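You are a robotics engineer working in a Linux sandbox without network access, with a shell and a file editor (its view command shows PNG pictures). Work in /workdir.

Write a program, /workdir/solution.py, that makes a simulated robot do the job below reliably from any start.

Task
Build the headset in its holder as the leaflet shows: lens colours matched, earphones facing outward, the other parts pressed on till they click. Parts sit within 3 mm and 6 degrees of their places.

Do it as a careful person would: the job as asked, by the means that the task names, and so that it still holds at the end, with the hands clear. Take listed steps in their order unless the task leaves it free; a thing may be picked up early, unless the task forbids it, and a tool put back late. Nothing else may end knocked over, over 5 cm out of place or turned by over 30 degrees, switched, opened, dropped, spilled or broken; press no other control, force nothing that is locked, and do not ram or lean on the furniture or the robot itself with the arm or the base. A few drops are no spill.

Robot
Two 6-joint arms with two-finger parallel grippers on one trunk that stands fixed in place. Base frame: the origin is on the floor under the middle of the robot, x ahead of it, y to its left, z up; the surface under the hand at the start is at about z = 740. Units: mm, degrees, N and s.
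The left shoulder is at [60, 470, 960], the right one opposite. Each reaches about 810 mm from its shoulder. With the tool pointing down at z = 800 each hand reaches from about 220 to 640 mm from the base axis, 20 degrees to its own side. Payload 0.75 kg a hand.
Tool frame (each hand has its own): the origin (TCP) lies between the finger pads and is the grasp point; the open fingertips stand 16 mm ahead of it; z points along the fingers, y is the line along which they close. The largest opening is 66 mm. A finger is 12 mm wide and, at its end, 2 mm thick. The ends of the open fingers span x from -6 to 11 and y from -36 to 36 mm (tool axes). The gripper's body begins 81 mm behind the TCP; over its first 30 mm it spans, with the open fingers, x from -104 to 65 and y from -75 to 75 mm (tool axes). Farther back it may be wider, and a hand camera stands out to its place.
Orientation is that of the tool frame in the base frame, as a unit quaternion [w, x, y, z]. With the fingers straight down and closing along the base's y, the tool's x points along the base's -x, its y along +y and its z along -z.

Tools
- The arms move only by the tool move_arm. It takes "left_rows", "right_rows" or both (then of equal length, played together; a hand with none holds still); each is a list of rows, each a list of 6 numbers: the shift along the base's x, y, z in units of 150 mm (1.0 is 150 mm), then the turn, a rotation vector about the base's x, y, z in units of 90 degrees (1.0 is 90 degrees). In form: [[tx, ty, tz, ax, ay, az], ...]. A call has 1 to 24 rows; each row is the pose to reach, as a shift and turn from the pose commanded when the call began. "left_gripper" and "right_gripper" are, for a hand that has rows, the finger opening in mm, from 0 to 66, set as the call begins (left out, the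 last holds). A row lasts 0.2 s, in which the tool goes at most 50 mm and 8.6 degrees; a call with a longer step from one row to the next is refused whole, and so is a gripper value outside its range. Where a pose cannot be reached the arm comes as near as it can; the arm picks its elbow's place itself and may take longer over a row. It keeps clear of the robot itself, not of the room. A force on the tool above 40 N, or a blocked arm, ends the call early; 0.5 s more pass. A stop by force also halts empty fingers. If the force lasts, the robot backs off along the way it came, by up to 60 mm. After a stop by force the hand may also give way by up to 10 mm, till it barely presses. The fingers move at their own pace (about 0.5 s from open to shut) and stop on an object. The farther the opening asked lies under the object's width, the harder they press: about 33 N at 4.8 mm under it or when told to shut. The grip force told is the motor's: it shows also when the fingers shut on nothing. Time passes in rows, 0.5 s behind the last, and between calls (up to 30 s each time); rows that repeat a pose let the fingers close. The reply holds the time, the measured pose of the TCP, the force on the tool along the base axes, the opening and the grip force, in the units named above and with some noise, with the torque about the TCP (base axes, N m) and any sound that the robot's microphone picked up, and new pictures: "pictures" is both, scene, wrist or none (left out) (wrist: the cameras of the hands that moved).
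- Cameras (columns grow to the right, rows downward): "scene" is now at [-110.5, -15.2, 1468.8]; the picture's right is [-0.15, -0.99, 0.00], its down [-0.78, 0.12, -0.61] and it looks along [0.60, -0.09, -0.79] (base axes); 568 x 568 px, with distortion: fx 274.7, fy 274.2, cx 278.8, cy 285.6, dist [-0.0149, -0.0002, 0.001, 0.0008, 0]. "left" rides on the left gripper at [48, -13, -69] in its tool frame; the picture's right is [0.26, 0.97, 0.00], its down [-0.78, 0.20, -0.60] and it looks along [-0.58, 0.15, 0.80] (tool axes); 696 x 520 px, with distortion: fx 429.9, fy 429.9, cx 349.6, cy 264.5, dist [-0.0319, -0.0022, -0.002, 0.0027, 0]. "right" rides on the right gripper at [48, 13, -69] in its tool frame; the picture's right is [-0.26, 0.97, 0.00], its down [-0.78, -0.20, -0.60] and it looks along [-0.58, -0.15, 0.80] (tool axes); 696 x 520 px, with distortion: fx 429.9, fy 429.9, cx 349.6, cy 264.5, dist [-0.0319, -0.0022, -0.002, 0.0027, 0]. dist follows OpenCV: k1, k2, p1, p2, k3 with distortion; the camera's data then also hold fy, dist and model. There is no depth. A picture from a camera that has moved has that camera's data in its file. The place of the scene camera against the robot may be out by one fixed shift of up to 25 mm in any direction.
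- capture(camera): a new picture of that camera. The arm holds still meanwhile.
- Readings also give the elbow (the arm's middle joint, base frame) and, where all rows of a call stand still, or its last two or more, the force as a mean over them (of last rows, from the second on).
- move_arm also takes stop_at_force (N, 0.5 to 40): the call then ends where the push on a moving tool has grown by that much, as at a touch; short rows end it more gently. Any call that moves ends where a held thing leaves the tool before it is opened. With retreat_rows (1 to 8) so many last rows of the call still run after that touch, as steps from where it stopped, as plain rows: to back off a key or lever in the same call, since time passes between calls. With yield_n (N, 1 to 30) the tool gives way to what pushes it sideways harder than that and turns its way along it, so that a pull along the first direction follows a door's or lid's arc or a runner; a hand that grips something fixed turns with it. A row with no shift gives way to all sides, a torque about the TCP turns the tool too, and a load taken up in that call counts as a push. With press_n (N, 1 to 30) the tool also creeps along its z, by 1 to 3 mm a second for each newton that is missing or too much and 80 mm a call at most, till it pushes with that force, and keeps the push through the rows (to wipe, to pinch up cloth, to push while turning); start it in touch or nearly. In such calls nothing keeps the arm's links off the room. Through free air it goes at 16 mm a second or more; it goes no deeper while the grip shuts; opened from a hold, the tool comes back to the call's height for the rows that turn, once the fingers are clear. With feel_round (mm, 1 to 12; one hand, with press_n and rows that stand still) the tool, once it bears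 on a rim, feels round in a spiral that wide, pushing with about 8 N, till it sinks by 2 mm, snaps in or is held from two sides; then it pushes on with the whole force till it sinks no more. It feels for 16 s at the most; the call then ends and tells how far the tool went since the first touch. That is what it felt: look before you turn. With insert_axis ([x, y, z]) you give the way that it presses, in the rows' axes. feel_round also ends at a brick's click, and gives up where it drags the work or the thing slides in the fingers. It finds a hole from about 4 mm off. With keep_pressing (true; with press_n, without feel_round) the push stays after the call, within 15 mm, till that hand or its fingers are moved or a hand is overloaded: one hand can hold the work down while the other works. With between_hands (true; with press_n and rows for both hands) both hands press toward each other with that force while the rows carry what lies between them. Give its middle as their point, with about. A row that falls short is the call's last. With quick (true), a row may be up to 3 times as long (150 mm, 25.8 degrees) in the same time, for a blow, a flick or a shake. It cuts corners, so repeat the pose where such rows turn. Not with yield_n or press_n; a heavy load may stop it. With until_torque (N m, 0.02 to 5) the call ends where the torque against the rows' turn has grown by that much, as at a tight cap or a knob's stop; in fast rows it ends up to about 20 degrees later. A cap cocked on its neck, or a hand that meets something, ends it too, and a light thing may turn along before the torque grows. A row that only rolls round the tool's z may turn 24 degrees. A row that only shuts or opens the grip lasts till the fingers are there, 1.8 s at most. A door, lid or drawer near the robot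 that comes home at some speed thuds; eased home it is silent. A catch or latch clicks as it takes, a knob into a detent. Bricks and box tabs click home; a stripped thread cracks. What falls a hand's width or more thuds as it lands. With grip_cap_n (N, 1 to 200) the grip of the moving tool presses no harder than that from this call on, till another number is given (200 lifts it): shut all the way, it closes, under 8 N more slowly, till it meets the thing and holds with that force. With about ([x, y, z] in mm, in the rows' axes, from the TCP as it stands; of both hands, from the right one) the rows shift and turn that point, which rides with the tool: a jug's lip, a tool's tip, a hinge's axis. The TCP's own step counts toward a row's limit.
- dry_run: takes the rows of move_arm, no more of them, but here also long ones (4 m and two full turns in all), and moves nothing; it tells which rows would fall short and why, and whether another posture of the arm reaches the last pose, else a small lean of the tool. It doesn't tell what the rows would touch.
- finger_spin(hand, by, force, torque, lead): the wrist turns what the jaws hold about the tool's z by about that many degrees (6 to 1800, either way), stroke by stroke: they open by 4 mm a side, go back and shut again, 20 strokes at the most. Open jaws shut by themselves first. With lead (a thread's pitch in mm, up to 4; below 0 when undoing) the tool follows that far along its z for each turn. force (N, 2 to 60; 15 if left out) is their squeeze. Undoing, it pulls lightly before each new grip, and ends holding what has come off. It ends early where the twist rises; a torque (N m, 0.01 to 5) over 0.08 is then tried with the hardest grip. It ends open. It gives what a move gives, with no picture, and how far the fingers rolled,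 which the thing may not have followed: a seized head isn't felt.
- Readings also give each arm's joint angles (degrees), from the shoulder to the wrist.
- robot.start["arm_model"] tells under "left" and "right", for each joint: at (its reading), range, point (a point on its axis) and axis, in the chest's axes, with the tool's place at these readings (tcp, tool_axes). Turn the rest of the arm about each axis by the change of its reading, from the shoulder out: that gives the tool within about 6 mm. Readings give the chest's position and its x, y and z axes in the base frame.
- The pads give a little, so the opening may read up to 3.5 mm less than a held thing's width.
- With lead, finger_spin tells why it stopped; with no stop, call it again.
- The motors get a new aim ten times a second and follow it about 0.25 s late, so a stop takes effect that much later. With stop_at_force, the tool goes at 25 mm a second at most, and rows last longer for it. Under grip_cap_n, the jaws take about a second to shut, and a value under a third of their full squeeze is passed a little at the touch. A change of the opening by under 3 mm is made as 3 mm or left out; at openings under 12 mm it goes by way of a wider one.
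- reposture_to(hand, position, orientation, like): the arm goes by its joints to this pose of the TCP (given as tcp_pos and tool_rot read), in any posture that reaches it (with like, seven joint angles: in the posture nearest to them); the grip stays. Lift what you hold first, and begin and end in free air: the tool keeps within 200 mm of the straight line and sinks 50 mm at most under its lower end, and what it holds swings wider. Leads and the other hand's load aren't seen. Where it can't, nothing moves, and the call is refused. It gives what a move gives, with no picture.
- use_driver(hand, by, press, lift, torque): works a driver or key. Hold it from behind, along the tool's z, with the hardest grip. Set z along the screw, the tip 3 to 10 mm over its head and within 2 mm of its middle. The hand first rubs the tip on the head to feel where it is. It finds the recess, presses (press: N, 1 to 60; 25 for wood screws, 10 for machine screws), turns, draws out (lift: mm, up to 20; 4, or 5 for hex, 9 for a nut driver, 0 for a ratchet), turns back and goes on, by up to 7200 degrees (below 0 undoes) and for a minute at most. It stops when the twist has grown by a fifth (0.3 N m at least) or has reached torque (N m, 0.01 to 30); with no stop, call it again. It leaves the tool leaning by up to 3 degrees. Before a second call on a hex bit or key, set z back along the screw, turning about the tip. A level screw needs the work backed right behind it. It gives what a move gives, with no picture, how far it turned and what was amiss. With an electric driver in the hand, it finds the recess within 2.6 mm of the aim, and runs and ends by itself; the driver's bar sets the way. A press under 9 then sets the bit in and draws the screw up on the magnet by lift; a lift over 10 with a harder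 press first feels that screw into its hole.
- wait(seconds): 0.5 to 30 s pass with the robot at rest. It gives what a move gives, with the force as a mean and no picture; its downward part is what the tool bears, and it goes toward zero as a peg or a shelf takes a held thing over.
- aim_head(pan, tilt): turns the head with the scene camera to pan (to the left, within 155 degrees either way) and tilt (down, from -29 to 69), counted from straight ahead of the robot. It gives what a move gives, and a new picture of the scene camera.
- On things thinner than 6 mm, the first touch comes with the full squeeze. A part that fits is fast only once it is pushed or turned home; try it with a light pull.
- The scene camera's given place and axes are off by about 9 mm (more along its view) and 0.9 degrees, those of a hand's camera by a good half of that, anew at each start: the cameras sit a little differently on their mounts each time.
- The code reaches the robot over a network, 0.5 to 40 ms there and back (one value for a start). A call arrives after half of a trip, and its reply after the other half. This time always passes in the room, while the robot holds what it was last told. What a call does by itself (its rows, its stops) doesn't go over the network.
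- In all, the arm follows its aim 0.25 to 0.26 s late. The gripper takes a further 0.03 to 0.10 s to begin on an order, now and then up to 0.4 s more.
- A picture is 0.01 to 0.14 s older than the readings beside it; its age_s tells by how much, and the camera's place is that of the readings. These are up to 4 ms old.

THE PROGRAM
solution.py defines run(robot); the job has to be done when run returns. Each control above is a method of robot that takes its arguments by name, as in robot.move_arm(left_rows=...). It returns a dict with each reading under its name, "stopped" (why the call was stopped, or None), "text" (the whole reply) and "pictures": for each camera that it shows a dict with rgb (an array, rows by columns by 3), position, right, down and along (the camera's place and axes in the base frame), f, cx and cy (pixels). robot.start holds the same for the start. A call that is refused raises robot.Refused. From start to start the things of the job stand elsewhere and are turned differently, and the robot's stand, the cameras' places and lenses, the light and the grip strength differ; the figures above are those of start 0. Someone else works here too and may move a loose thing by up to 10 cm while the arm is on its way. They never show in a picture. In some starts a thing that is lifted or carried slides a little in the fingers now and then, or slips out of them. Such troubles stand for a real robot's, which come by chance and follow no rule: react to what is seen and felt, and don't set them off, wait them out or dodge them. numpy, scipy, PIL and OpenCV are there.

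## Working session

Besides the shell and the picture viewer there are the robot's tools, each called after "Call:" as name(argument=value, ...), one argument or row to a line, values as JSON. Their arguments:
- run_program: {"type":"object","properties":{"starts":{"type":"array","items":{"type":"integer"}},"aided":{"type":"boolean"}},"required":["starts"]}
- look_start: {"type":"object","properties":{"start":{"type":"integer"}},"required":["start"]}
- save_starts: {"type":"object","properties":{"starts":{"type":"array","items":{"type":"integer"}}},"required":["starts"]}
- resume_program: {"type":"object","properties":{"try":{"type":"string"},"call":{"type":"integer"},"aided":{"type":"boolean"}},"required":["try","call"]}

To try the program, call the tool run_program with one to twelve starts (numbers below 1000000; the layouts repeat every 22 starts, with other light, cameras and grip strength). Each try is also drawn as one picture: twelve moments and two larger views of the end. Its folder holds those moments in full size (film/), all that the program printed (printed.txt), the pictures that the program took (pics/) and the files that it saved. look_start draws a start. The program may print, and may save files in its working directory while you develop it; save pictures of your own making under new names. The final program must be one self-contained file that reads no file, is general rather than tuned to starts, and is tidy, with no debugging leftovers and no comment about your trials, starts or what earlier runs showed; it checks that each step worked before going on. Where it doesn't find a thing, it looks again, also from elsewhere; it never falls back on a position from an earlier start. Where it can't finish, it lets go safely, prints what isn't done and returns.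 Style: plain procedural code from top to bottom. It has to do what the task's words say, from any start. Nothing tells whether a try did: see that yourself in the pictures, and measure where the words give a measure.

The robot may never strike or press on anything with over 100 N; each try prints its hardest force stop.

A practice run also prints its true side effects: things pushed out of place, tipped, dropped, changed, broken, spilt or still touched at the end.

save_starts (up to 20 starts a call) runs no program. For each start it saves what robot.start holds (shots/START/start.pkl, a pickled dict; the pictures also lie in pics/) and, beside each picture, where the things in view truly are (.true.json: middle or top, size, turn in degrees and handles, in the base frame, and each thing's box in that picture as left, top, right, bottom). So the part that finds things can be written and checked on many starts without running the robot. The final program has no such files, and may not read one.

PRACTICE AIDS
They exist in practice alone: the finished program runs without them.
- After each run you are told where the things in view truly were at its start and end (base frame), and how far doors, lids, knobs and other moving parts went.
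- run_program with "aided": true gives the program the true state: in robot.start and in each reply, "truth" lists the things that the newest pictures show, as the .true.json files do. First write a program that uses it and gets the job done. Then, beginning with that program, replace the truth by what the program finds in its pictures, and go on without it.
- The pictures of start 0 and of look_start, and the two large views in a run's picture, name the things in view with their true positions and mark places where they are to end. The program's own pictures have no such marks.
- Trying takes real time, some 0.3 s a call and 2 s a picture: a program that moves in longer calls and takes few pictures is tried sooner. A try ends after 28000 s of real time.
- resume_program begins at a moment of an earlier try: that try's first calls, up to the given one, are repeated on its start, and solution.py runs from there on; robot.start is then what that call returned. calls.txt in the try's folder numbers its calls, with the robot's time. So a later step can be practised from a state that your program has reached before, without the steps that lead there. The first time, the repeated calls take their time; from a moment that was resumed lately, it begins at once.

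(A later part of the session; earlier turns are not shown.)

```bash
cd /workdir; cat src/1core.py src/2models.py
```

```text
import copy
import functools
import itertools

import cv2
import numpy as np
from scipy.spatial import ConvexHull
from scipy.spatial.transform import Rotation

# ---------------------------------------------------------------- poses


def pose(p=(0, 0, 0), rot=None):
    T = np.eye(4)
    T[:3, 3] = p
    if rot is not None:
        T[:3, :3] = rot
    return T


def turn(axis, degrees):
    """A pose that only turns about x, y or z."""
    i, j = {"x": (1, 2), "y": (2, 0), "z": (0, 1)}[axis]
    c, s = np.cos(np.radians(degrees)), np.sin(np.radians(degrees))
    T = np.eye(4)
    T[i, i], T[i, j], T[j, i], T[j, j] = c, -s, s, c
    return T


def inv(T):
    return pose(-T[:3, :3].T @ T[:3, 3], T[:3, :3].T)


def apply(T, points):
    return np.asarray(points, float) @ T[:3, :3].T + T[:3, 3]


def nudged(T, d):
    """T shifted by d[:3] (mm) and turned about its own origin by the rotation vector d[3:] (degrees)."""
    return pose(T[:3, 3] + d[:3], cv2.Rodrigues(np.radians(np.asarray(d[3:], float)))[0] @ T[:3, :3])


def between(A, B):
    """The nudge that takes pose A to pose B."""
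    return np.r_[B[:3, 3] - A[:3, 3], Rotation.from_matrix(B[:3, :3] @ A[:3, :3].T).as_rotvec(degrees=True)]


def norm(v):
    return np.linalg.norm(v, axis=-1)


# ---------------------------------------------------------------- solid models


def box(x0, x1, y0, y1, z0, z1):
    return np.array([(x, y, z) for x in (x0, x1) for y in (y0, y1) for z in (z0, z1)], float)


def slab(half_x, half_y, z0, z1, x=0.0, y=0.0):
    return box(x - half_x, x + half_x, y - half_y, y + half_y, z0, z1)


def drum(*levels, y=0.0, sides=32):
    """Points of a round solid, from (radius, z) levels."""
    a = np.arange(sides) * 2 * np.pi / sides
    return np.array([(r * np.cos(t), y + r * np.sin(t), z) for r, z in levels for t in a])


def rounded(half_x, half_y, radius, *levels):
    """Points of a slab with round corners, from (inset, z) levels."""
    return np.array([(sx * (half_x - radius + (radius - inset) * np.cos(t)), sy * (half_y - radius + (radius - inset) * np.sin(t)), z)
                     for inset, z in levels for sx in (-1, 1) for sy in (-1, 1) for t in np.radians([0, 22.5, 45, 67.5, 90])])


def hull(points):
    """Planes (outward normal, offset) and edges (two ends, two face normals) of a convex body."""
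    h = ConvexHull(points)
    normal = h.equations[:, :3]
    edges = [(*points[np.delete(h.simplices[i], k)], normal[i], normal[j])
             for i in range(len(normal)) for k, j in enumerate(h.neighbors[i]) if j > i and normal[i] @ normal[j] < 0.9999]
    _, first = np.unique(h.equations.round(3) + 0.0, axis=0, return_index=True)
    return h.equations[first], np.array(edges)


def shape(*solids):
    """A model made of (colour, points) or (colour, points, points of a hole through it) convex solids."""
    made, edges = [], []
    for colour, points, *hole in solids:
        planes, own = hull(points)
        edges.append(own)
        made.append({"colour": np.array(colour, float), "points": points, "planes": planes, "hole": None})
        if hole:
            walls, own = hull(hole[0])
            made[-1]["hole"] = walls[norm(walls[:, None] - planes).min(1) > 0.01]
            edges.append(own)
    return {"solids": made, "edges": np.concatenate(edges), "points": np.vstack([s["points"] for s in made])}


# ---------------------------------------------------------------- pictures


def prepare(picture):
    """A picture freed of distortion, in brightness and two colour-difference channels."""
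    K = np.array([[picture["f"], 0, picture["cx"]], [0, picture["fy"], picture["cy"]], [0, 0, 1]])
    height, width = picture["rgb"].shape[:2]
    maps = cv2.initUndistortRectifyMap(K, np.array(picture["dist"], float), None, K, (width, height), cv2.CV_32FC1)
    rgb = cv2.remap(picture["rgb"].astype(np.float32), *maps, cv2.INTER_LINEAR, borderMode=cv2.BORDER_REPLICATE)
    told = pose(picture["position"], Rotation.from_matrix(np.c_[picture["right"], picture["down"], picture["along"]]).as_matrix())
    return {"rgb": rgb, "ycc": cv2.GaussianBlur(rgb @ CHANNELS.T, (0, 0), 0.7), "f": K[[0, 1], [0, 1]], "c": K[:2, 2],
            "size": np.array([width, height]), "told": told}


CHANNELS = np.array([[0.33, 0.34, 0.33], [0.8, 0, -0.8], [-0.6, 1.2, -0.6]], np.float32)
WOOD = np.array([185.0, 155.0, 95.0])


def project(view, points):
    return points[..., :2] / np.maximum(points[..., 2:], 1e-3) * view["f"] + view["c"]


def rays(view, pixels):
    return np.concatenate([(pixels - view["c"]) / view["f"], np.ones(pixels.shape[:-1] + (1,))], -1)


def sample(image, pixels):
    flat = pixels.reshape(len(pixels), -1, 2).astype(np.float32)
    found = cv2.remap(image, flat, None, cv2.INTER_LINEAR, borderMode=cv2.BORDER_REPLICATE)
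    return found.reshape(pixels.shape[:-1] + image.shape[2:])


def crossing(planes, origin, directions):
    """Depths at which rays enter and leave a convex body, and the faces there."""
    along = directions @ planes[:, :3].T
    depth = -(planes[:, :3] @ origin + planes[:, 3]) / np.where(np.abs(along) < 1e-9, 1e-9, along)
    entering, leaving = np.where(along <= -1e-9, depth, -np.inf), np.where(along > -1e-9, depth, np.inf)
    return entering.max(1), leaving.min(1), entering.argmax(1), leaving.argmin(1)


def cast(view, scene, up, pixels):
    """Depth, index in the scene and expected colour at some pixels; the scene lists (model, pose in the camera)."""
    directions = rays(view, pixels)
    depth, owner, colour = np.full(len(pixels), 1e4), np.full(len(pixels), -1), np.tile(WOOD, (len(pixels), 1))
    for index, (model, T) in enumerate(scene):
        origin, own_up = inv(T)[:3, 3], up @ T[:3, :3]
        near = covered(view, apply(T, model["points"]), pixels, np.arange(len(pixels)))
        for solid in model["solids"] if len(near) else ():
            at = covered(view, apply(T, solid["points"]), pixels, near)
            if not len(at):
                continue
            d = directions[at] @ T[:3, :3]
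            enter, leave, face, _ = crossing(solid["planes"], origin, d)
            light = 0.72 + 0.28 * (solid["planes"][face, :3] @ own_up)
            if solid["hole"] is not None:
                hole_in, hole_out, _, face = crossing(solid["hole"], origin, d)
                hollow = (hole_in <= enter) & (enter < hole_out)
                enter = np.where(hollow, hole_out, enter)
                light = np.where(hollow, 0.55 - 0.2 * (solid["hole"][face, :3] @ own_up), light)
            hit = (enter < leave) & (enter > 1) & (enter < depth[at])
            depth[at[hit]], owner[at[hit]], colour[at[hit]] = enter[hit], index, light[hit, None] * solid["colour"]
    return depth, owner, colour


def covered(view, points, pixels, among):
    """Those of the pixels that lie in the box round the picture of some points."""
    if points[:, 2].max() < 1:
        return among[:0]
    if points[:, 2].min() < 1:
        return among
    corners, p = project(view, points), pixels[among]
    low, high = corners.min(0), corners.max(0)
    return among[(p[:, 0] >= low[0]) & (p[:, 0] <= high[0]) & (p[:, 1] >= low[1]) & (p[:, 1] <= high[1])]


def outline(view, scene, up, wanted, spacing=7.0):
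    """Points on the visible edges of the wanted scene members, each with the colour steps expected across it."""
    found = []
    for index in wanted:
        model, T = scene[index]
        a, b, n1, n2 = model["edges"].transpose(1, 0, 2)
        sight = a - inv(T)[:3, 3]
        shown = ((n1 * n2).sum(1) < 0.75) | ((n1 * sight).sum(1) * (n2 * sight).sum(1) < 0)
        a, b = a[shown], b[shown]
        distance = np.maximum(np.minimum(apply(T, a)[:, 2], apply(T, b)[:, 2]), 50)
        ends = np.cumsum(norm(b - a) * view["f"][0] / distance / spacing)
        marks = np.arange(0.5, ends[-1])
        edge = np.searchsorted(ends, marks)
        starts = np.r_[0, ends[:-1]]
        points = a[edge] + (b - a)[edge] * ((marks - starts[edge]) / (ends - starts)[edge])[:, None]
        seen = apply(T, points)
        pixels = project(view, seen)
        step = project(view, seen + ((b - a) / norm(b - a)[:, None])[edge] @ T[:3, :3].T * 0.1) - pixels
        good = (seen[:, 2] > 15) & (pixels > 8).all(1) & (pixels < view["size"] - 9).all(1) & (norm(step) * seen[:, 2] > 0.03 * view["f"][0])
        normal = step[:, ::-1] * [1, -1] / (norm(step)[:, None] + 1e-9)
        found.append(np.c_[np.full(len(points), index), points, pixels, normal, seen[:, 2]][good])
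    found = np.vstack(found)
    found = found[cast(view, scene, up, found[:, 4:6])[0] > found[:, 8] - 0.7]
    across = found[:, None, 4:6] + found[:, None, 6:8] * np.arange(-4.5, 5)[:, None]
    depth, owner, colour = cast(view, scene, up, across.reshape(-1, 2))
    steps = np.diff(colour.reshape(-1, 10, 3) @ CHANNELS.T, axis=1)
    hidden = ((owner.reshape(-1, 10) != found[:, :1]) & (depth.reshape(-1, 10) < found[:, 8:] - 3)).any(1)
    keep = (norm(steps[:, 4]) > 7) & (norm(steps[:, 4]) > 0.3 * norm(steps).max(1)) & ~hidden
    found, steps = found[keep], steps[keep]
    blur = np.exp(-0.5 * ((np.arange(9)[:, None] - np.arange(9)) / 1.15) ** 2) / 2.88
    return {"owner": found[:, 0].astype(int), "points": found[:, 1:4], "pixels": found[:, 4:6], "normal": found[:, 6:8],
            "steps": np.einsum("jk,nkc->njc", blur, steps) * PROFILE[:, None]}


PROFILE = np.exp(-0.5 * (np.arange(-4, 5) / 3.0) ** 2)


def edge_matches(view, edges, reach):
    """For each outline point the three best shifts along its normal (pixels), and how alike the picture is there."""
    tangent = edges["normal"][:, ::-1] * [1, -1]
    line = edges["pixels"][:, None] + edges["normal"][:, None] * np.arange(-reach - 5.5, reach + 6)[:, None]
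    colour = sum(sample(view["ycc"], line + tangent[:, None] * k) for k in (-2, 0, 2)) / 3
    windows = np.lib.stride_tricks.sliding_window_view(np.diff(colour, axis=1), 9, axis=1) * PROFILE
    expected = np.sqrt((edges["steps"] ** 2).sum((1, 2)))[:, None]
    response = np.einsum("nsck,nkc->ns", windows, edges["steps"]) / expected
    alike = response / np.sqrt((windows ** 2).sum((2, 3)) + (0.2 * expected) ** 2 + 2)
    left, middle, right = response[:, :-2], response[:, 1:-1], response[:, 2:]
    peak = np.where((middle > left) & (middle >= right), np.maximum(alike[:, 1:-1], 0), 0)
    shift = np.arange(-reach, reach + 1) + np.clip(0.5 * (right - left) / np.maximum(2 * middle - left - right, 1e-6), -1, 1)
    best = np.argsort(-peak, axis=1)[:, :3]
    return np.take_along_axis(shift, best, 1), np.take_along_axis(peak, best, 1)


def pull(shifts, alike, predicted, spread):
    """The shift that each point asks for, given the predicted one, and the trust in it."""
    weight = alike ** 3 * np.exp(-0.5 * ((shifts - predicted[:, None]) / spread) ** 2)
    total = weight.sum(1)
    return (weight * shifts).sum(1) / (total + 1e-9), total / (total + 0.12)


def pixel_slopes(view, T, points, normal):
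    """Change of each point's place along its normal (pixels) with a nudge of its model's pose in the camera."""
    seen = apply(T, points)
    g = normal * view["f"] / seen[:, 2:]
    g = np.c_[g, -(g * seen[:, :2]).sum(1) / seen[:, 2]]
    return np.c_[g, np.radians(np.cross(seen - T[:3, 3], g))]


def best_shift(view, edges, reach, stride=2):
    """The shift of a whole outline (pixels) at which the picture is most like it, and how alike."""
    if stride not in view:
        smooth = cv2.GaussianBlur(view["ycc"], (0, 0), 0.8 * stride)[::stride, ::stride]
        slope = np.concatenate([np.gradient(smooth, axis=1), np.gradient(smooth, axis=0)], 2)
        view[stride] = slope / np.sqrt((slope ** 2).sum(2, keepdims=True) + 6.0 ** 2)
    n = int(reach / stride)
    step = edges["steps"][:, 2:7].sum(1)
    step /= np.sqrt((step ** 2).sum(1, keepdims=True) + 12.0 ** 2)
    wanted = np.c_[step * edges["normal"][:, :1], step * edges["normal"][:, 1:]].astype(np.float32)
    corner = np.round(edges["pixels"] / stride).astype(int)
    low, high = corner.min(0), corner.max(0) + 1
    field = np.pad(view[stride], ((n, n + 1), (n, n + 1), (0, 0)))[low[1]:high[1] + 2 * n, low[0]:high[0] + 2 * n]
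    score = sum(field[y:y + 2 * n + 1, x:x + 2 * n + 1] @ w for (x, y), w in zip(corner - low, wanted)) / norm(wanted).sum()
    y, x = np.unravel_index(score.argmax(), score.shape)
    return np.array([x - n, y - n], float) * stride, score[y, x]
# ---------------------------------------------------------------- the things (mm, origin under the middle)

TABLE = 740.0
WHITE, GREY, DARK, BLACK = (205, 203, 197), (112, 110, 110), (50, 48, 47), (36, 34, 33)
BLUE, ORANGE, TEAL, FINGER_BLACK = (35, 75, 160), (205, 95, 22), (55, 85, 110), (11, 11, 11)
X, Y, Z = np.eye(3)


def body_model():
    solids = [(WHITE, rounded(51, 98.1, 12, (0, 8), (0, 43.6), (0.45, 44.65), (1.5, 45.1))),
              (DARK, rounded(45.1, 73, 6.3, (0, 44), (0, 47.6))),
              (WHITE, slab(48.6, 77.2, 45.1, 52.3), slab(46.5, 74.5, 45.1, 52.3)),
              ((80, 80, 82), slab(9.1, 13.15, 47.6, 53.3, x=-34), slab(7.5, 11.5, 47.6, 53.3, x=-34))]
    for side, colour in ((1, BLUE), (-1, ORANGE)):
        solids.append((colour, *(drum((r, 47.6), (r, 54.35), y=32 * side) + 3 * X for r in (23.9, 21.5))))
        solids.append((WHITE, slab(15.25, 6.3, 45.1, 65.1, y=87.1 * side), slab(12.5, 3.5, 45.1, 65.1, y=87.1 * side)))
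    return shape(*solids)


def holder_model():
    slots = [(TEAL, slab(7.9, 16.7, 3.3, 20.9, x, -178), slab(3.5, 12.5, 3.3, 20.9, x, -178)) for x in (-80, -20)]
    return shape((TEAL, slab(62, 109, 0, 22.2), slab(51.8, 99.1, 0, 22.2)), (TEAL, slab(62.85, 109.9, 0, 7.1)),
                 (TEAL, slab(50, 22, 0, 3.3, -50, -178)), *slots)


def barrel_model(colour):
    return shape((BLACK, drum((20.9, 0), (20.9, 20))), (colour, drum((21, 7.8), (21, 17.2))),
                 (DARK, drum((18.15, 20), (18.15, 25.3))), ((22, 28, 48), drum((14.6, 24.3), (14.6, 25.4))))


def ring_model(colour):
    return shape((colour, drum((23.07, 0), (23.07, 10.1)), drum((19.3, 0), (19.3, 10.1))))


def cushion_model():
    walls = [(-74, 74, 34, 46), (-74, -62, -46, 46), (62, 74, -46, 46), (-74, -22.75, -46, -34), (22.75, 74, -46, -34)]
    return shape(*[(DARK, np.vstack([box(a, b, c, d, 0, 33.1), box(a + 4, b - 4, c + 4, d - 4, 33.1, 37)])) for a, b, c, d in walls])


def band_model():
    def arc(wide, high, half, angles):
        return np.array([(wide * np.cos(t), y, 19.8 + high * np.sin(t)) for t in np.radians(angles) for y in (-half, half)])

    whole, pad = np.linspace(0, 180, 25), np.linspace(30.5, 149.5, 9)
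    return shape(*[(WHITE, slab(6.3, 15.1, 0, 20.7, x), slab(3.5, 12.5, 0, 16, x)) for x in (-87.1, 87.1)],
                 (WHITE, arc(92, 46.1, 14.75, whole), arc(84.3, 39, 14.75, whole)),
                 *[((58, 56, 56), np.vstack([arc(84.3, 39, 19.2, pad[k:k + 2]), arc(76.2, 29.7, 19.2, pad[k:k + 2])])) for k in range(8)],
                 (WHITE, rounded(39, 22.5, 2.5, (2, 58), (0, 60), (0, 75.8), (2, 77.8))), (GREY, drum((4.9, 77.8), (4.9, 85.8), sides=12)))


def finger_solids():
    wedge = np.array([(x, y, 15.4) for x in (-0.46, 9.53) for y in (-0.34, 0.93)] + [(x, y, -38.8) for x in (-19.6, 20.6) for y in (4.8, 24)])
    knuckle = [(18.8 + 9.4 * np.cos(t), -49.4 + 9.4 * np.sin(t)) for t in np.radians(np.arange(-30, 130, 15))]
    return wedge, np.array([(x, 1.13 - 0.0954 * z + y, z) for x, z in knuckle + [(-15.8, -28), (-24, -50), (-18, -70), (8.3, -70)] for y in (0, 18.65)])


BODY, HOLDER = body_model(), holder_model()
LEAFLET_LEAN = turn("y", 30)
LEAFLET = shape(((215, 212, 196), apply(LEAFLET_LEAN, box(0, 4, -210, 210, 2, 306))))
NOSE = shape((GREY, slab(10.85, 6.6, 0, 11.2)), (GREY, np.vstack([slab(10.85, 6.6, 11.2, 11.3), slab(5.55, 6.15, 23.4, 23.5)])))
STRAP = shape(((190, 187, 182), slab(2.75, 11.65, 0, 127.4)), (GREY, slab(5.8, 14.85, 46, 48.85)))
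EARPHONE = shape((BLACK, slab(6.15, 15.05, 0, 35.5), slab(3.6, 12.6, 0, 35.5)),
                 (BLACK, rounded(18, 16.9, 9.35, (0, 6.15), (0, 15.5), (2, 17.5))[:, ::-1] + 17.9 * Z))
DIAL = shape((GREY, drum((16.95, 0), (16.95, 12.5), (16.2, 13.25))))
FINGER = finger_solids()
PALM = shape((FINGER_BLACK, box(-22, 28, -75, 75, -111, -72)), (FINGER_BLACK, box(28, 65, -32, 32, -111, -58)),
             (FINGER_BLACK, box(-104, -22, -23, 23, -135, -92)), (FINGER_BLACK, box(-30, 30, -30, 30, -225, -111)))
FOREARM_MODEL = shape((FINGER_BLACK, box(-30, 30, -35, 35, -300, 25)))
PAD = np.array([4.5, 0, 12.4])


def grasps(*pinches):
    """Tool poses in a part's frame, with widths and costs, from (point, closing axis, width, cost) pinches."""
    poses, rest = [], []
    for point, axis, width, cost in pinches:
        first = np.cross(axis, X if abs(axis[2]) > 0.9 else Z)
        for y in (axis, -axis):
            for angle in np.arange(0, 360, 7.5):
                poses.append(pose(point, np.c_[np.cross(y, first), y, first]) @ turn("y", angle) @ pose(-PAD))
                rest.append((width, cost))
    return np.array(poses), *np.array(rest).T


def round_grasps(width, *heights):
    return grasps(*[(z * Z, turn("z", a)[:3, 0], width, cost) for z, cost in heights for a in range(0, 180, 15)])


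def part(model, goal, turns, held_by, depth, rests, press):
    """goal: its pose on the body; turns: in how many turns it fits there; depth: how far it goes in;
    rests: the ways it can lie on the table; press: where to push it home."""
    return {"model": model, "goals": np.array([goal @ turn("z", 360 * k / turns) for k in range(turns)]), "round": turns > 2,
            "grasps": held_by[0], "widths": held_by[1], "costs": held_by[2], "depth": depth, "press": np.array(press, float),
            "rests": [pose(-apply(rest, model["points"])[:, 2].min() * Z) @ rest for rest in rests]}


def parts_list():
    """The parts in the leaflet's order."""
    upright, on_side, upside_down, quarter = np.eye(4), turn("x", 90), turn("x", 180), turn("z", 90)
    parts = {"nose guard": part(
        NOSE, pose([-34, 0, 48]) @ quarter, 2,
        grasps((13 * Z, Y, 14, 0), *[((0, y, 12), X, 22, 0.5) for y in (-1.5, 1.5)], *[((0, y, 8), X, 22, 0.5) for y in (-1.5, 1.5)],
               *[((0, y, 12), Z, 24, 1.5) for y in (-1.5, 1.5)]),
        6, [upright, on_side, turn("y", 90), turn("y", 113)], [(0, 0, 24)])}
    colours = (("blue", BLUE, 32), ("orange", ORANGE, -32))
    for name, colour, y in colours:
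        parts[f"{name} lens barrel"] = part(barrel_model(colour), pose([3, y, 48]), 24, round_grasps(42, (15, 0)),
                                            7, [upright, on_side, upside_down], [(0, 0, 26)])
    for name, colour, y in colours:
        parts[f"{name} lens ring"] = part(ring_model(colour), pose([3, y, 68]), 24, round_grasps(46, (5.5, 0), (7.5, 0.2)),
                                          6, [upright], [(0, 0, 11)])
    parts["face cushion"] = part(
        cushion_model(), pose([0, 0, 48]) @ turn("z", -90), 1,
        grasps(*[((x, 40, 24), Y, 12, abs(x) / 60) for x in (-30, 0, 30)], *[((x, y, 24), X, 12, 1) for x in (-68, 68) for y in (-12, 12)],
               *[((x, -40, 24), Y, 12, 1.5) for x in (-40, 40)]),
        5, [upright, upside_down], [(0, 40, 38), (-68, -10, 38), (68, -10, 38)])
    sides = (("left", 1), ("right", -1))
    for name, side in sides:
        parts[f"{name} strap arm"] = part(
            STRAP, pose([0, 87 * side, 48]) @ quarter, 2,
            grasps(*[(z * Z, axis, width, z / 150 + cost) for z in (70, 90, 112) for axis, width, cost in ((X, 6, 0), (Y, 24, 0.3))]),
            18, [upright, turn("y", 92.2), turn("y", 86.3)], [(0, 0, 128)])
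    for name, side in sides:
        parts[f"{name} earphone"] = part(
            EARPHONE, pose([0, 87 * side, 97.5]) @ turn("z", 90 * side), 1,
            grasps(((6, 0, 20), X, 24, 0), ((10, 0, 20), Y, 34, 0.3)),
            78.5, [upright, turn("y", 90), turn("y", -90), on_side, turn("x", -90)], [])
    parts["head band"] = part(
        band_model(), pose([0, 0, 160]) @ quarter, 2,
        grasps(*[((0, y, 63.5), Z, 28.5, 0) for y in (-12, 12)], (66 * Z, Y, 45, 0),
               *[((x, y, 12), X, 12.6, 2) for x in (-87, 87) for y in (-3, 3)]),
        16, [upright, turn("x", 83)], [(-20, 0, 78), (20, 0, 78)])
    parts["strap dial"] = part(DIAL, pose([0, 0, 238]), 24, round_grasps(34, (6.5, 0), (8.5, 0.2)), 8, [upright], [(0, 0, 14)])
    return parts


PARTS = parts_list()
MODELS = {"body": BODY, "holder": HOLDER, "leaflet": LEAFLET, **{name: p["model"] for name, p in PARTS.items()}}
```

```bash
cd /workdir; cat src/3arm.py src/4belief.py
```

```text
# ---------------------------------------------------------------- the arms

HANDS = ("left", "right")
SHOULDER = {"left": np.array([60, 470, 960.0]), "right": np.array([60, -470, 960.0])}
MIRROR = {"left": np.array([-1, 1, 1, -1, 1, -1]), "right": np.ones(6)}
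UPPER_ARM, FOREARM, HAND_LENGTH, ELBOW_BEND = 305.94, 300.0, 199.7, 11.31


def links(hand, q):
    """The frames of the six joints and of the tool, counted from the shoulder."""
    q = q * MIRROR[hand]
    steps = [turn("z", q[0]), turn("y", q[1] + ELBOW_BEND), pose(UPPER_ARM * Z) @ turn("y", q[2] - ELBOW_BEND),
             pose(FOREARM * Z) @ turn("z", q[3]), turn("y", q[4]), turn("z", q[5]), pose(HAND_LENGTH * Z)]
    return np.array(list(itertools.accumulate(steps, np.matmul)))


def read_pose(hand, q):
    """The pose that the robot tells for these joint angles."""
    return pose(SHOULDER[hand]) @ links(hand, q)[6]


def joint_slopes(hand, q, point=None):
    """The nudge of the tool, or of a point that rides with it, for one degree at each joint."""
    frames = links(hand, q)
    axes = frames[range(6), :3, [2, 1, 1, 2, 1, 2]] * MIRROR[hand][:, None]
    lever = (frames[6, :3, 3] if point is None else point) - frames[:6, :3, 3]
    return np.c_[np.radians(np.cross(axes, lever)), axes].T


def angles_for(hand, T):
    """Joint angles for one or many tool poses counted from the shoulder; out of reach, the elbow is straight."""
    wrist = T[..., :3, 3] - HAND_LENGTH * T[..., :3, 2]
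    d = np.clip(norm(wrist), 50, UPPER_ARM + FOREARM - 0.1)
    swing, slope = np.arctan2(wrist[..., 1], wrist[..., 0]), np.arctan2(norm(wrist[..., :2]), wrist[..., 2])
    upper = slope - np.arccos((UPPER_ARM ** 2 + d ** 2 - FOREARM ** 2) / (2 * UPPER_ARM * d))
    fore = slope + np.arccos((FOREARM ** 2 + d ** 2 - UPPER_ARM ** 2) / (2 * FOREARM * d))
    c, s, cf, sf = np.cos(swing), np.sin(swing), np.cos(fore), np.sin(fore)
    W = np.stack([c * cf, s * cf, -sf, -s, c, 0 * c, c * sf, s * sf, cf], -1).reshape(c.shape + (3, 3)) @ T[..., :3, :3]
    q = np.stack([swing, upper, fore - upper, np.arctan2(W[..., 1, 2], W[..., 0, 2]), np.arccos(np.clip(W[..., 2, 2], -1, 1)),
                  np.arctan2(W[..., 2, 1], -W[..., 2, 0])], -1)
    return (np.degrees(q) + [0, -ELBOW_BEND, ELBOW_BEND, 0, 0, 0]) * MIRROR[hand]


def sag(hand, q):
    """Degrees by which the arm's own weight pulls each joint off its command."""
    frames = links(hand, q)
    weights = [(2, 7.85, 0.7 * frames[2, :3, 3]), (3, 7.36, apply(frames[2], 0.55 * FOREARM * Z)),
               (5, 1.18, apply(frames[5], 45 * Z)), (6, 7.06, apply(frames[5], [-8, 0, 95]))]
    torque = sum(-np.degrees(joint_slopes(hand, q, point)[2]) * newtons / 1000 * (np.arange(6) < carried_by)
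                 for carried_by, newtons, point in weights)
    return torque * [0, 0.135, 0.135, 0.9, 0.5, 0]


def told_pose(reply, hand):
    return pose(reply[f"{hand}_tcp_pos"], Rotation.from_quat(np.roll(reply[f"{hand}_tool_rot"], -1)).as_matrix())


def told_angles(reply, hand):
    """The joint angles, sharpened with the more finely told pose of the tool."""
    q = np.delete(reply[f"{hand}_joint angles"], 2)
    scale = np.array([0.08] * 3 + [0.04] * 3)
    slopes = np.vstack([joint_slopes(hand, q) / scale[:, None], np.eye(6) / 0.04])
    return q + np.linalg.lstsq(slopes, np.r_[between(read_pose(hand, q), told_pose(reply, hand)) / scale, np.zeros(6)], rcond=None)[0]
# ---------------------------------------------------------------- what is believed: one Kalman filter over all poses

FRAMES = [hand + kind for hand in HANDS for kind in (" base", "", " camera")] + ["scene camera", *MODELS]
SLOT = {name: slice(6 * i, 6 * i + 6) for i, name in enumerate(FRAMES + [hand + " joints" for hand in HANDS])}
STATES = 6 * len(SLOT)
DRIFT = np.array([0.5] * 3 + [0.1] * 3)
BELIEF = {}
ARM = {}


def believe(name, parent, T, spread):
    """Starts a frame anew: its pose in its parent, and the doubt about it (mm and degrees)."""
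    BELIEF["parent"][name], BELIEF["pose"][name] = parent, T
    BELIEF["cov"][SLOT[name]] = BELIEF["cov"][:, SLOT[name]] = 0
    doubt(name, spread)


def doubt(name, spread):
    BELIEF["cov"][SLOT[name], SLOT[name]] += np.diag(np.square(spread, dtype=float))


def forget(name):
    BELIEF["parent"].pop(name, None)


def known():
    return [name for name in MODELS if name in BELIEF["parent"]]


def carried(slopes, source, target):
    """Slopes of a frame's nudge, turned into those of another frame that rides with it."""
    return np.vstack([slopes[:3] + np.radians(np.cross(slopes[3:].T, target[:3, 3] - source[:3, 3])).T, slopes[3:]])


def turned(T, slopes):
    return np.vstack([T[:3, :3] @ slopes[:3], T[:3, :3] @ slopes[3:]])


def frame(name):
    """A frame's pose in the room, and the slopes of its nudge with the filter's states."""
    if name is None:
        return np.eye(4), np.zeros((6, STATES))
    above, slopes = frame(BELIEF["parent"][name])
    if name in HANDS:
        q, base = ARM[name]["q"] + BELIEF["joints"][name], above
        above = base @ links(name, q)[6]
        slopes = carried(slopes, base, above)
        slopes[:, SLOT[name + " joints"]] = turned(base, joint_slopes(name, q))
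    T = above @ BELIEF["pose"][name]
    slopes = carried(slopes, above, T)
    slopes[:, SLOT[name]] = turned(above, np.eye(6))
    return T, slopes


def where(name):
    return frame(name)[0]


def relative(name, other):
    """The pose of one frame in another, and its slopes."""
    (T, slopes), (O, others) = frame(name), frame(other)
    return inv(O) @ T, turned(inv(O), slopes - carried(others, O, T))


def attach(name, parent, spread):
    """Lets a thing ride with another frame from now on."""
    change = np.eye(STATES)
    BELIEF["pose"][name], change[SLOT[name]] = relative(name, parent)
    BELIEF["parent"][name], BELIEF["cov"] = parent, change @ BELIEF["cov"] @ change.T
    doubt(name, spread)


def moved_by(hand, travel):
    """What the arm's model leaves unexplained changes slowly along the hand's way."""
    kept, slot = np.exp(-travel / 300), SLOT[hand]
    BELIEF["pose"][hand] = nudged(np.eye(4), kept * between(np.eye(4), BELIEF["pose"][hand]))
    BELIEF["cov"][slot] *= kept
    BELIEF["cov"][:, slot] *= kept
    doubt(hand, DRIFT * np.sqrt(1.02 - kept ** 2))


def shift_belief(start, step):
    BELIEF["pose"] = {name: nudged(T, step[SLOT[name]]) for name, T in start["pose"].items()}
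    BELIEF["joints"] = {hand: q + step[SLOT[hand + " joints"]] for hand, q in start["joints"].items()}


def weigh(cov, slopes, weight, misses):
    """The filter's step and new covariance after some measurements."""
    cov = np.linalg.solve(np.eye(STATES) + cov @ (slopes.T * weight) @ slopes, cov)
    return cov @ (slopes.T @ (weight * misses)), (cov + cov.T) / 2


def constrain(name, other, wanted, spread):
    """Takes in that a frame has a certain pose in another, within some spread."""
    T, slopes = relative(name, other)
    step, BELIEF["cov"] = weigh(BELIEF["cov"], slopes, 1 / np.square(spread, dtype=float), between(T, wanted))
    shift_belief(BELIEF, step)


def begin_belief(start):
    BELIEF.update(parent={}, pose={}, joints={}, cov=np.zeros((STATES, STATES)))
    for hand in HANDS:
        q = told_angles(start, hand)
        ARM[hand] = {"q": q, "width": start[f"{hand}_gripper_width"], "aim": read_pose(hand, q - sag(hand, q))}
        BELIEF["joints"][hand] = np.zeros(6)
        doubt(hand + " joints", [1, 1, 1, 2, 2, 2])
        believe(hand + " base", None, pose(SHOULDER[hand]), [4, 4, 4, 0.3, 0.3, 0.3])
        believe(hand, hand + " base", np.eye(4), DRIFT)
        believe(hand + " camera", hand, inv(told_pose(start, hand)) @ prepare(start["pictures"][hand])["told"], [5, 5, 5, 0.5, 0.5, 0.5])


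def tool_at(hand, q):
    """Where the tool truly is when the joints read so."""
    return BELIEF["pose"][hand + " base"] @ links(hand, q + BELIEF["joints"][hand])[6] @ BELIEF["pose"][hand]


def reading_for(hand, T):
    """What the joints read when the tool truly has this pose."""
    return angles_for(hand, inv(BELIEF["pose"][hand + " base"]) @ T @ inv(BELIEF["pose"][hand])) - BELIEF["joints"][hand]


# ---------------------------------------------------------------- measuring in pictures


@functools.lru_cache(maxsize=64)
def fingers_model(width):
    return shape(*[(FINGER_BLACK, points * [1, side, 1] + side * width / 2 * Y) for side in (1, -1) for points in FINGER])


def arm_solids(hand):
    """The fingers, the palm and the forearm, each with its pose."""
    forearm = where(hand + " base") @ links(hand, ARM[hand]["q"] + BELIEF["joints"][hand])[3]
    return [(fingers_model(round(ARM[hand]["width"], 1)), where(hand)), (PALM, where(hand)), (FOREARM_MODEL, forearm)]


def scene_of(camera):
    """Names of all that may show in a camera's picture, and their models with poses in the camera."""
    to_camera = inv(where(camera))
    members = [(name, MODELS[name], where(name)) for name in known()]
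    for hand in HANDS:
        members += [(hand, *solid) for solid in arm_solids(hand)[:1 if camera == hand + " camera" else 3]]
    return [m[0] for m in members], [(model, to_camera @ T) for _, model, T in members], to_camera[:3, 2]


def outline_slopes(view, camera, names):
    """The outline points of the named things, and the slopes of their places with the filter's states."""
    members, scene, up = scene_of(camera)
    edges = outline(view, scene, up, [members.index(name) for name in names])
    slopes, owned = np.zeros((len(edges["owner"]), STATES)), {}
    for name in names:
        owned[name] = own = edges["owner"] == members.index(name)
        T, moves = relative(name, camera)
        slopes[own] = pixel_slopes(view, T, edges["points"][own], edges["normal"][own]) @ moves
    return edges, slopes, owned


def unsure(slopes, cov):
    """How many pixels an outline may be off."""
    return np.sqrt(((slopes @ cov) * slopes).sum() / max(len(slopes), 1))


def best_draw(view, edges, slopes, cov):
    """The shifts of an outline's points for the best of many poses drawn from the belief."""
    spread = unsure(slopes, cov)
    shifts, alike = edge_matches(view, edges, int(min(3.5 * spread, 80)))
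    values, vectors = np.linalg.eigh(slopes @ cov @ slopes.T)
    draws = np.random.default_rng(0).normal(size=(3000, 6))
    predicted = 1.2 * draws * np.sqrt(np.abs(values[-6:])) @ vectors[:, -6:].T
    score = (alike ** 3 * np.exp(-0.5 * ((shifts - predicted[..., None]) / (1 + spread / 6)) ** 2)).max(2).mean(1)
    return predicted[np.argmax(score - 0.002 * (draws ** 2).sum(1))]


def fit_picture(view, camera, names):
    """Pulls the belief onto the edges in a picture; tells for each thing in view which share of its outline fits."""
    start, step, rough = dict(BELIEF), np.zeros(STATES), BELIEF["cov"]
    edges, slopes, owned = outline_slopes(view, camera, names)
    names = sorted((name for name in names if owned[name].sum() >= 12), key=lambda name: -owned[name].sum())
    if not names:
        return {}
    for name, sliding in itertools.product(names, (True, False)):
        own = owned[name]
        spread, mine = unsure(slopes[own], rough), {key: value[own] for key, value in edges.items()}
        if spread < 4 or own.sum() < 12 or sliding and name in HANDS:
            continue
        if sliding:
            asked = mine["normal"] @ best_shift(view, mine, min(4 * spread, 90), 2 + (spread > 12))[0]
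        else:
            asked = best_draw(view, mine, slopes[own], rough)
        change, rough = weigh(rough, slopes[own], np.full(own.sum(), (0.15 if sliding else 0.4) / own.sum()), asked)
        step += change
        shift_belief(start, step)
        edges, slopes, owned = outline_slopes(view, camera, names)
    widest = max(unsure(slopes[own], rough) for own in owned.values())
    for reach in (20, 12, 6, 3)[int(widest < 3) + int(widest < 1):]:
        if len(slopes) < 12:
            return dict.fromkeys(names, 0.0)
        shifts, alike = edge_matches(view, edges, reach)
        drawn = slopes @ step
        share = sum(own / (1 + own.sum() / 60) for own in owned.values())
        for spread in np.maximum(reach / np.array([2, 3, 4]), 1):
            asked, trust = pull(shifts, alike, slopes @ step - drawn, spread)
            step, BELIEF["cov"] = weigh(start["cov"], slopes, trust * share / (0.3 + 0.4 * spread) ** 2, asked + drawn)
        shift_belief(start, step)
        if reach > 3:
            edges, slopes, owned = outline_slopes(view, camera, names)
    return {name: float(trust[own].sum() / max(own.sum(), 12)) for name, own in owned.items()}


def observe(view, camera, names):
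    """Takes in a picture, leaving out the things that don't fit it; tells how well each thing in view fits."""
    before, failed = copy.deepcopy(BELIEF), {}
    while True:
        fits = fit_picture(view, camera, [name for name in names if name not in failed]) if len(failed) < len(names) else {}
        bad = {name: fit for name, fit in fits.items() if fit < min(FITS, min(fits.values()) + 0.1)}
        if not bad:
            return {**fits, **failed}
        failed.update(bad)
        BELIEF.update(copy.deepcopy(before))


FITS = 0.42
```

```bash
cd /workdir; cat src/5find.py src/6plan.py src/7move.py
```

```text
# ---------------------------------------------------------------- finding things on the table

REGION = (200.0, 860.0, -620.0, 520.0)


def colour_features(rgb):
    """How dark, light, blue and orange some colours are; all four are zero for the wood of the table."""
    total = rgb.sum(-1) + 20
    warm, red = (rgb[..., 0] - rgb[..., 2]) / total, (rgb[..., 0] - rgb[..., 1]) / total
    blue, orange = np.clip((-warm - 0.12) / 0.12, 0, 1), np.clip((red - 0.14) / 0.08, 0, 1)
    plain = np.clip((0.12 - warm) / 0.06, 0, 1) * (1 - blue)
    shade = np.pi / 2 * np.clip(np.log(total / 130) / np.log(480 / 130), 0, 1)
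    return np.stack([plain * np.cos(shade), plain * np.sin(shade), blue, orange], -1).astype(np.float32)


def survey_picture(view, camera):
    """Adds to a view its colour features, with the light taken out by the table's colour, and what is already explained."""
    rgb = cv2.GaussianBlur(view["rgb"], (0, 0), 0.6)
    total = rgb.sum(-1) + 20
    wood = rgb[((rgb[..., 0] - rgb[..., 2]) / total > 0.12) & ((rgb[..., 0] - rgb[..., 1]) / total < 0.13) & (total > 150)]
    view["features"] = colour_features(rgb * WOOD / (np.median(wood, axis=0) if len(wood) > 2000 else WOOD))
    _, scene, up = scene_of(camera)
    grid = np.stack(np.meshgrid(*(np.arange(0, n, 4.0) for n in view["size"])), -1)
    taken = (cast(view, scene, up, grid.reshape(-1, 2))[1] >= 0).reshape(grid.shape[:2]).astype(np.uint8)
    view["free"] = 1.0 - cv2.dilate(cv2.resize(taken, tuple(view["size"]), interpolation=cv2.INTER_NEAREST), np.ones((7, 7))).astype(np.float32)
    view["features"] *= view["free"][..., None]


def from_above(view, C, image, height, cell):
    """An image laid out on a level plane over the region of the work, and the places of its cells."""
    x, y = np.meshgrid(np.arange(*REGION[:2], cell), np.arange(*REGION[2:], cell), indexing="ij")
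    places = np.stack([x, y, np.full(x.shape, height)], -1)
    pixels = project(view, apply(inv(C), places)).astype(np.float32)
    return cv2.remap(image, np.clip(pixels, -9, 9999), None, cv2.INTER_LINEAR), places


def likely_places(view, C, model, height):
    """The few places where the picture shows a patch of about the model's size and colour."""
    radius = np.sort(np.ptp(model["points"], axis=0))[1:].mean() / 2
    look = sum(colour_features(0.85 * s["colour"]) * np.sort(np.ptp(s["points"], axis=0))[1:].prod() for s in model["solids"])
    image, places = from_above(view, C, view["features"] @ (look / norm(look)).astype(np.float32), height, max(2.0, radius / 10))
    sigma = 0.7 * min(radius / 2, 10)
    patch = cv2.GaussianBlur(image, (0, 0), sigma) - 0.8 * cv2.GaussianBlur(image, (0, 0), 2 * sigma)
    peaks = (patch == cv2.dilate(patch, np.ones((9, 9)))) & (patch > 0.06)
    return places[peaks][np.argsort(-patch[peaks])[:8]]


def overlap(view, C, model, T, reach):
    """Slides a model's silhouette about in the picture; gives its best likeness (0 to 1) and its pose there."""
    in_camera = inv(C) @ T
    corners = project(view, apply(in_camera, model["points"]))
    stride = max(1, int(np.ptp(corners, axis=0).max() / 30))
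    low, high = (corners.min(0) / stride).astype(int) - 4, (corners.max(0) / stride).astype(int) + 5
    if (high < 0).any() or (low * stride > view["size"]).any() or stride > 30:
        return 0.0, T
    grid = (np.stack(np.meshgrid(np.arange(low[0], high[0]), np.arange(low[1], high[1])), -1) + 0.5) * stride - 0.5
    _, owner, colour = cast(view, [(model, in_camera)], C[2, :3], grid.reshape(-1, 2))
    drawn = cv2.GaussianBlur(colour_features(colour).reshape(*grid.shape[:2], 4), (0, 0), 0.6)
    window = cv2.dilate((owner >= 0).reshape(grid.shape[:2]).astype(np.float32), np.ones((7, 7)))
    if ("features", stride) not in view:
        small = cv2.blur(view["features"], (stride, stride))[stride // 2::stride, stride // 2::stride]
        view["features", stride] = np.pad(small, ((80, 80), (80, 80), (0, 0)))
    n = int(np.clip(reach * view["f"][0] / in_camera[2, 3] / stride, 2, 30))
    field = view["features", stride][low[1] - n + 80:high[1] + n + 80, low[0] - n + 80:high[0] + n + 80]
    score = 2 * cv2.matchTemplate(field, drawn, cv2.TM_CCORR) / (cv2.matchTemplate((field ** 2).sum(2), window, cv2.TM_CCORR) + (drawn ** 2).sum() + 1)
    y, x = np.unravel_index(score.argmax(), score.shape)
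    middle = apply(T, model["points"]).mean(0)
    ray = C[:3, :3] @ rays(view, project(view, apply(inv(C), middle)) + np.array([x - n, y - n]) * stride)
    return float(score[y, x]), pose(C[:3, 3] + ray * (middle[2] - C[2, 3]) / ray[2] - middle) @ T


def guesses(view, camera, name, rests, places=None):
    """Poses in which a thing may lie on the table in this picture, the likeliest first."""
    C, model, found = where(camera), MODELS[name], []
    for rest in rests:
        points = apply(rest, model["points"])
        middle, size = (points.min(0) + points.max(0)) / 2, np.ptp(points, axis=0).max()
        plain = name in PARTS and PARTS[name]["round"] and abs(rest[2, 2]) > 0.99
        for place in likely_places(view, C, model, TABLE + middle[2]) if places is None else places:
            tried = [overlap(view, C, model, pose([*place[:2], TABLE]) @ turn("z", yaw) @ pose(-middle * [1, 1, 0]) @ rest, 0.45 * size)
                     for yaw in ([0] if plain else range(0, 360, 15))]
            for k, (score, T) in enumerate(tried):
                if score > 0.3 and score >= max(tried[k - 1][0], tried[(k + 1) % len(tried)][0]):
                    found.append(max((overlap(view, C, model, nudged(T, np.r_[0, 0, 0, 0, 0, yaw]), 0.15 * size)
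                                      for yaw in ([0] if plain else (-5, 0, 5))), key=lambda guess: guess[0]))
    return sorted(found, key=lambda guess: -guess[0])


def lay(name, camera, T):
    """Believes that a thing lies on the table, about where a camera shows it."""
    believe(name, camera, inv(where(camera)) @ T, [0] * 6)
    attach(name, None, [4, 4, 0, 0, 0, 0 if name in PARTS and PARTS[name]["round"] and abs(T[2, 2]) > 0.99 else 5])
    doubt(name, [0, 0, 4, 1, 1, 0])
    constrain(name, None, T, [1e3, 1e3, 0.2, 0.3, 0.3, 1e3])


def identify(view, camera, name, candidates):
    """Tries the best guesses against the picture's edges; gives the best one's score and the belief that goes with it."""
    before, best = copy.deepcopy(BELIEF), (0.0, None)
    for score, T in candidates[:5]:
        if score > max(0.4, candidates[0][0] - 0.12):
            lay(name, camera, T)
            fit = fit_picture(view, camera, [name]).get(name, 0.0)
            score = overlap(view, where(camera), MODELS[name], where(name), 0)[0] * np.sqrt(fit) * (fit > FITS)
            best = max(best, (score, dict(BELIEF)), key=lambda entry: entry[0])
            BELIEF.update(copy.deepcopy(before))
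    return best


def find_leaflet(view, camera):
    """The leaflet leans somewhere behind the body: a light sheet with bare table before and beside its foot."""
    along, up = np.linspace(-200, 200, 15), np.array([8, 25, 45, 70])
    inside = [(0, y, 8) for y in along] + [(0, y, z) for y in (-203, 203) for z in up]
    outside = [(0, y, -10) for y in along] + [(0, y, z) for y in (-220, 220) for z in up]
    marks = apply(LEAFLET_LEAN, inside + outside)
    light = np.where(view["free"] > 0, view["features"][..., 1], 0.5).astype(np.float32)
    feet = np.stack(np.meshgrid(np.arange(70, 380, 5), np.arange(-260, 260, 8), [0]), -1).reshape(-1, 1, 3)
    best = (0.0, None)
    for yaw in range(-30, 31, 2):
        seen = sample(light, project(view, apply(relative("body", camera)[0], feet + apply(turn("z", yaw), marks))))
        score = seen[:, :len(inside)].mean(1) - seen[:, len(inside):].mean(1)
        best = max(best, (score.max(), pose(feet[score.argmax(), 0]) @ turn("z", yaw)), key=lambda entry: entry[0])
    if best[0] > 0.25:
        believe("leaflet", "body", best[1], [0] * 6)
# ---------------------------------------------------------------- room to move

ROOMY = 12.0
ROBOT_PLATE = shape((DARK, box(-200, 190, -620, 620, 600, 836)))
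LOWEST = np.array([-100, -60, 29, -165, 14, -168])
HIGHEST = np.array([100, 66.5, 165, 165, 121, 168])
EASE = np.array([10, 8, 25, 40, 16, 15])


def other(hand):
    return HANDS[1 - HANDS.index(hand)]


def held_by(hand):
    return next((name for name in PARTS if BELIEF["parent"].get(name) == hand), None)


@functools.lru_cache(maxsize=64)
def hand_points(width):
    """Points on the hand, each with the room that it needs: x, y, z, radius."""
    points = []
    for back in (0, 3, 7, 12, 18, 25, 33, 43, 54, 65, 78):
        low, high = max(-0.5 - 0.353 * back, -23), 9.5 + 0.205 * back + 7 * (back > 50)
        for y in {0.095 * back + 0.9, min(0.9 + 0.425 * back, 18.3 + 0.095 * back)}:
            points += [(x, side * (width / 2 + y), 15.4 - back, 0.05 * back)
                       for x in np.linspace(low, high, 3 + back // 18) for side in (1, -1)]
    points += [(x, y, z, 12) for x in (-16, 3, 22) for y in np.linspace(-69, 69, 9) for z in (-86, -105)]
    points += [(x, y, z, 17) for x, z in ((54, -76), (45, -100), (-40, -112), (-65, -115), (-93, -107)) for y in (-13, 13)]
    return np.array(points + [(0, 0, z, 42) for z in (-135, -165, -200)])


def skin(model, radius):
    """Points along a model's edges, with the room that they need."""
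    points = np.vstack([np.linspace(a, b, 2 + int(norm(b - a) / 10)) for a, b, _, _ in model["edges"]])
    points = points[np.unique((points / 6).round(), axis=0, return_index=True)[1]]
    return np.c_[points, np.full(len(points), radius)]


def placed(T, points):
    """Points with radii, brought to many poses."""
    moved = points[:, :3] @ np.swapaxes(T[..., :3, :3], -1, -2) + T[..., None, :3, 3]
    return np.concatenate([moved, np.broadcast_to(points[:, 3:], moved.shape[:-1] + (1,))], -1)


def arm_points(hand, T, points):
    """The given points of the hand at many tool poses, and points along the forearm."""
    q = np.radians(angles_for(hand, pose(-SHOULDER[hand]) @ T) * MIRROR[hand] + [0, ELBOW_BEND, 0, 0, 0, 0])
    swing, upper = q[..., 0], q[..., 1]
    elbow = SHOULDER[hand] + UPPER_ARM * np.stack([np.cos(swing) * np.sin(upper), np.sin(swing) * np.sin(upper), np.cos(upper)], -1)
    forearm = np.linspace(T[..., :3, 3] - HAND_LENGTH * T[..., :3, 2], elbow, 7, axis=-2)
    return np.concatenate([placed(T, points), np.concatenate([forearm, np.full(forearm.shape[:-1] + (1,), 42)], -1)], -2)


def clearance(points, solids, floor=TABLE):
    """The least gap that each set of points leaves to the table and to some models; no more than ROOMY."""
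    flat = points.reshape(-1, 4)
    gap = np.minimum(flat[:, 2] - floor - flat[:, 3], ROOMY)
    low, high = (flat[:, :3] - flat[:, 3:] - ROOMY).T.copy(), (flat[:, :3] + flat[:, 3:] + ROOMY).T.copy()
    for model, T in solids:
        corners = apply(T, model["points"])
        near = np.flatnonzero(low[2] < corners[:, 2].max())
        for axis in (0, 1):
            near = near[(low[axis, near] < corners[:, axis].max()) & (high[axis, near] > corners[:, axis].min())]
        local = np.c_[apply(inv(T), flat[near, :3]), np.ones(len(near))]
        for solid in model["solids"] if len(near) else ():
            distance = (solid["planes"] @ local.T).max(0)
            if solid["hole"] is not None:
                distance = np.maximum(distance, -(solid["hole"] @ local.T).max(0))
            gap[near] = np.minimum(gap[near], distance - flat[near, 3])
    return gap.reshape(points.shape[:-1]).min(-1)


def obstacles(*but):
    return [(MODELS[name], where(name)) for name in known() if name not in but] + [(ROBOT_PLATE, np.eye(4))]


def strain(hand, T):
    """How awkward some tool poses are for an arm; infinite where it can't take them."""
    q = reading_for(hand, T)
    margin = np.minimum(q - LOWEST, HIGHEST - q)
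    return np.where((margin > 0).all(-1), (np.maximum(1 - margin / EASE, 0) ** 2).sum(-1), np.inf)


# ---------------------------------------------------------------- where to look from

SIGHT = pose(rot=turn("x", 9)[:3, :3])
VIEWS = np.array([turn("z", around) @ turn("y", 180 - slant) @ turn("z", roll)
                  for around in range(0, 360, 15) for slant in range(8, 90, 9) for roll in range(0, 360, 20)])


def viewpoint(hand, point, distance, slant, unlike=()):
    """A tool pose from which the hand's camera sees a point: about so far from straight down, and not along the directions in unlike."""
    ahead = VIEWS[:, :3, 2]
    T = pose(point) @ VIEWS @ pose(-distance * Z) @ inv(SIGHT) @ inv(BELIEF["pose"][hand + " camera"])
    cost = strain(hand, T) + ((np.degrees(np.arccos(-ahead[:, 2])) - slant) / 20) ** 2 + norm(reading_for(hand, T) - ARM[hand]["q"]) / 120
    cost += sum(3 * np.maximum(np.abs(ahead @ direction) - 0.3, 0) ** 2 / 0.49 for direction in unlike)
    order = np.argsort(cost)[:np.isfinite(cost).sum()]
    solids = obstacles(held_by(hand)) + arm_solids(other(hand))
    for chosen in np.split(order, range(150, len(order), 150))[:6] if len(order) else ():
        free = clearance(arm_points(hand, T[chosen], hand_points(66) + [0, 0, 0, 22]), solids) > 5
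        line = point - ahead[chosen, None] * np.linspace(30, distance, 20)[:, None]
        blocked = clearance(np.concatenate([line, np.full(line.shape[:2] + (1,), 0.0)], -1), solids) < 8
        if free.any():
            return T[chosen[free][np.argmin((cost[chosen] + 4 * blocked)[free])]]
    return None
# ---------------------------------------------------------------- moving and looking

FRICTION = np.array([0.3, 0.6, 0.35, 0.2, 0.15, 0.4])
PARKED = np.array([-5, -15, 100, 0, 90, 0.0])


class Trouble(Exception):
    """A step went wrong, in a way after which another try makes sense."""


def take_in(reply):
    """Notes the readings of a reply."""
    for hand in HANDS:
        q = told_angles(reply, hand)
        travel = norm(between(read_pose(hand, q), read_pose(hand, ARM[hand]["q"])) * [1, 1, 1, 3, 3, 3])
        ARM[hand].update(q=q, width=reply[f"{hand}_gripper_width"], force=np.array(reply[f"{hand}_ft_force"]))
        if travel > 0.5:
            moved_by(hand, travel)
    return reply


def play(robot, hand, commands, width=None, **options):
    """Sends joint commands to an arm, one a row."""
    for first in range(0, len(commands), 20):
        aims = [read_pose(hand, q) for q in commands[first:first + 20]]
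        rows = [(between(ARM[hand]["aim"], aim) / [150, 150, 150, 90, 90, 90]).tolist() for aim in aims]
        grip = {} if width is None else {f"{hand}_gripper": float(width)}
        reply = take_in(robot.move_arm(**{f"{hand}_rows": rows}, **grip, **options))
        ARM[hand]["aim"] = aims[-1]
        if reply["stopped"] or "short by" in reply["text"]:
            ARM[hand]["aim"] = told_pose(reply, hand)
            raise Trouble(f"the {hand} arm stopped: {reply['stopped'] or 'out of reach'}")
    return reply


def commanded(hand):
    return angles_for(hand, pose(-SHOULDER[hand]) @ ARM[hand]["aim"])


def steps_along(hand, stations, shift=46.0, angle=8.0):
    """Joint angles on straight lines between some stations, close enough for one row each."""
    steps = []
    for a, b in zip(stations, stations[1:]):
        fine = [read_pose(hand, q) for q in np.linspace(a, b, 9)]
        longest = max(max(norm(d[:3]) / shift, norm(d[3:]) / angle) for d in map(between, fine, fine[1:]))
        steps += list(np.linspace(a, b, 1 + int(np.ceil(8 * longest)))[1:])
    return steps


def travel(robot, hand, goal, width=None):
    """Brings an arm to some joint angles, by way of a raised shoulder where things are in the way."""
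    start, held = ARM[hand]["q"], held_by(hand)
    points = hand_points(round(max(ARM[hand]["width"], width or 0)))
    if held:
        points = np.vstack([points, placed(BELIEF["pose"][held], skin(MODELS[held], 3))])
    solids, ways = obstacles(held) + arm_solids(other(hand)), []
    for lifts in sorted(itertools.product((0, 10, 22, 40), repeat=2), key=sum):
        stations = [start, *(q - lift * np.eye(6)[1] for q, lift in zip((start, goal), lifts) if lift), goal]
        T = np.array([tool_at(hand, q) for q in [start] + steps_along(hand, stations, 14, 5)])
        from_ends = np.minimum(norm(T[:, :3, 3] - T[0, :3, 3]), norm(T[:, :3, 3] - T[-1, :3, 3]))
        swept = arm_points(hand, T, points)
        swept[..., 3] += np.minimum(from_ends / 4, 20)[:, None]
        gaps = clearance(swept, solids)
        ways.append((gaps.min() - min(gaps[0], gaps[-1], 5), stations))
        if ways[-1][0] >= -0.5:
            break
    gap, stations = max(ways, key=lambda way: way[0])
    if gap < -18:
        raise Trouble(f"the {hand} arm has no free way")
    commands = [q - sag(hand, q) for q in stations]
    commands[-1] = commands[-1] + np.sign(stations[-1] - stations[-2]) * FRICTION
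    commands = steps_along(hand, [commanded(hand)] + commands[1:])
    play(robot, hand, commands + commands[-1:] or [commanded(hand)], width)


def park(robot, hand):
    if norm(ARM[hand]["q"] - PARKED) > 5:
        travel(robot, hand, PARKED)


def grip(robot, hand, width, **options):
    return play(robot, hand, [commanded(hand)], width, **options)


def snap(robot, hand):
    return prepare(robot.capture(camera=hand)["pictures"][hand])


def look(robot, hand):
    """Takes a picture with a hand's camera and takes in what it shows; gives the view and how well each thing in it fits."""
    view = snap(robot, hand)
    return view, observe(view, hand + " camera", [name for name in known() if name != "leaflet"])


def turn_to(robot, hand, point, distance, slant, unlike=()):
    """Moves a hand so that its camera sees a point; tells whether it could."""
    T = viewpoint(hand, np.array(point, float), distance, slant, unlike)
    if T is not None:
        travel(robot, hand, reading_for(hand, T))
    return T is not None
```

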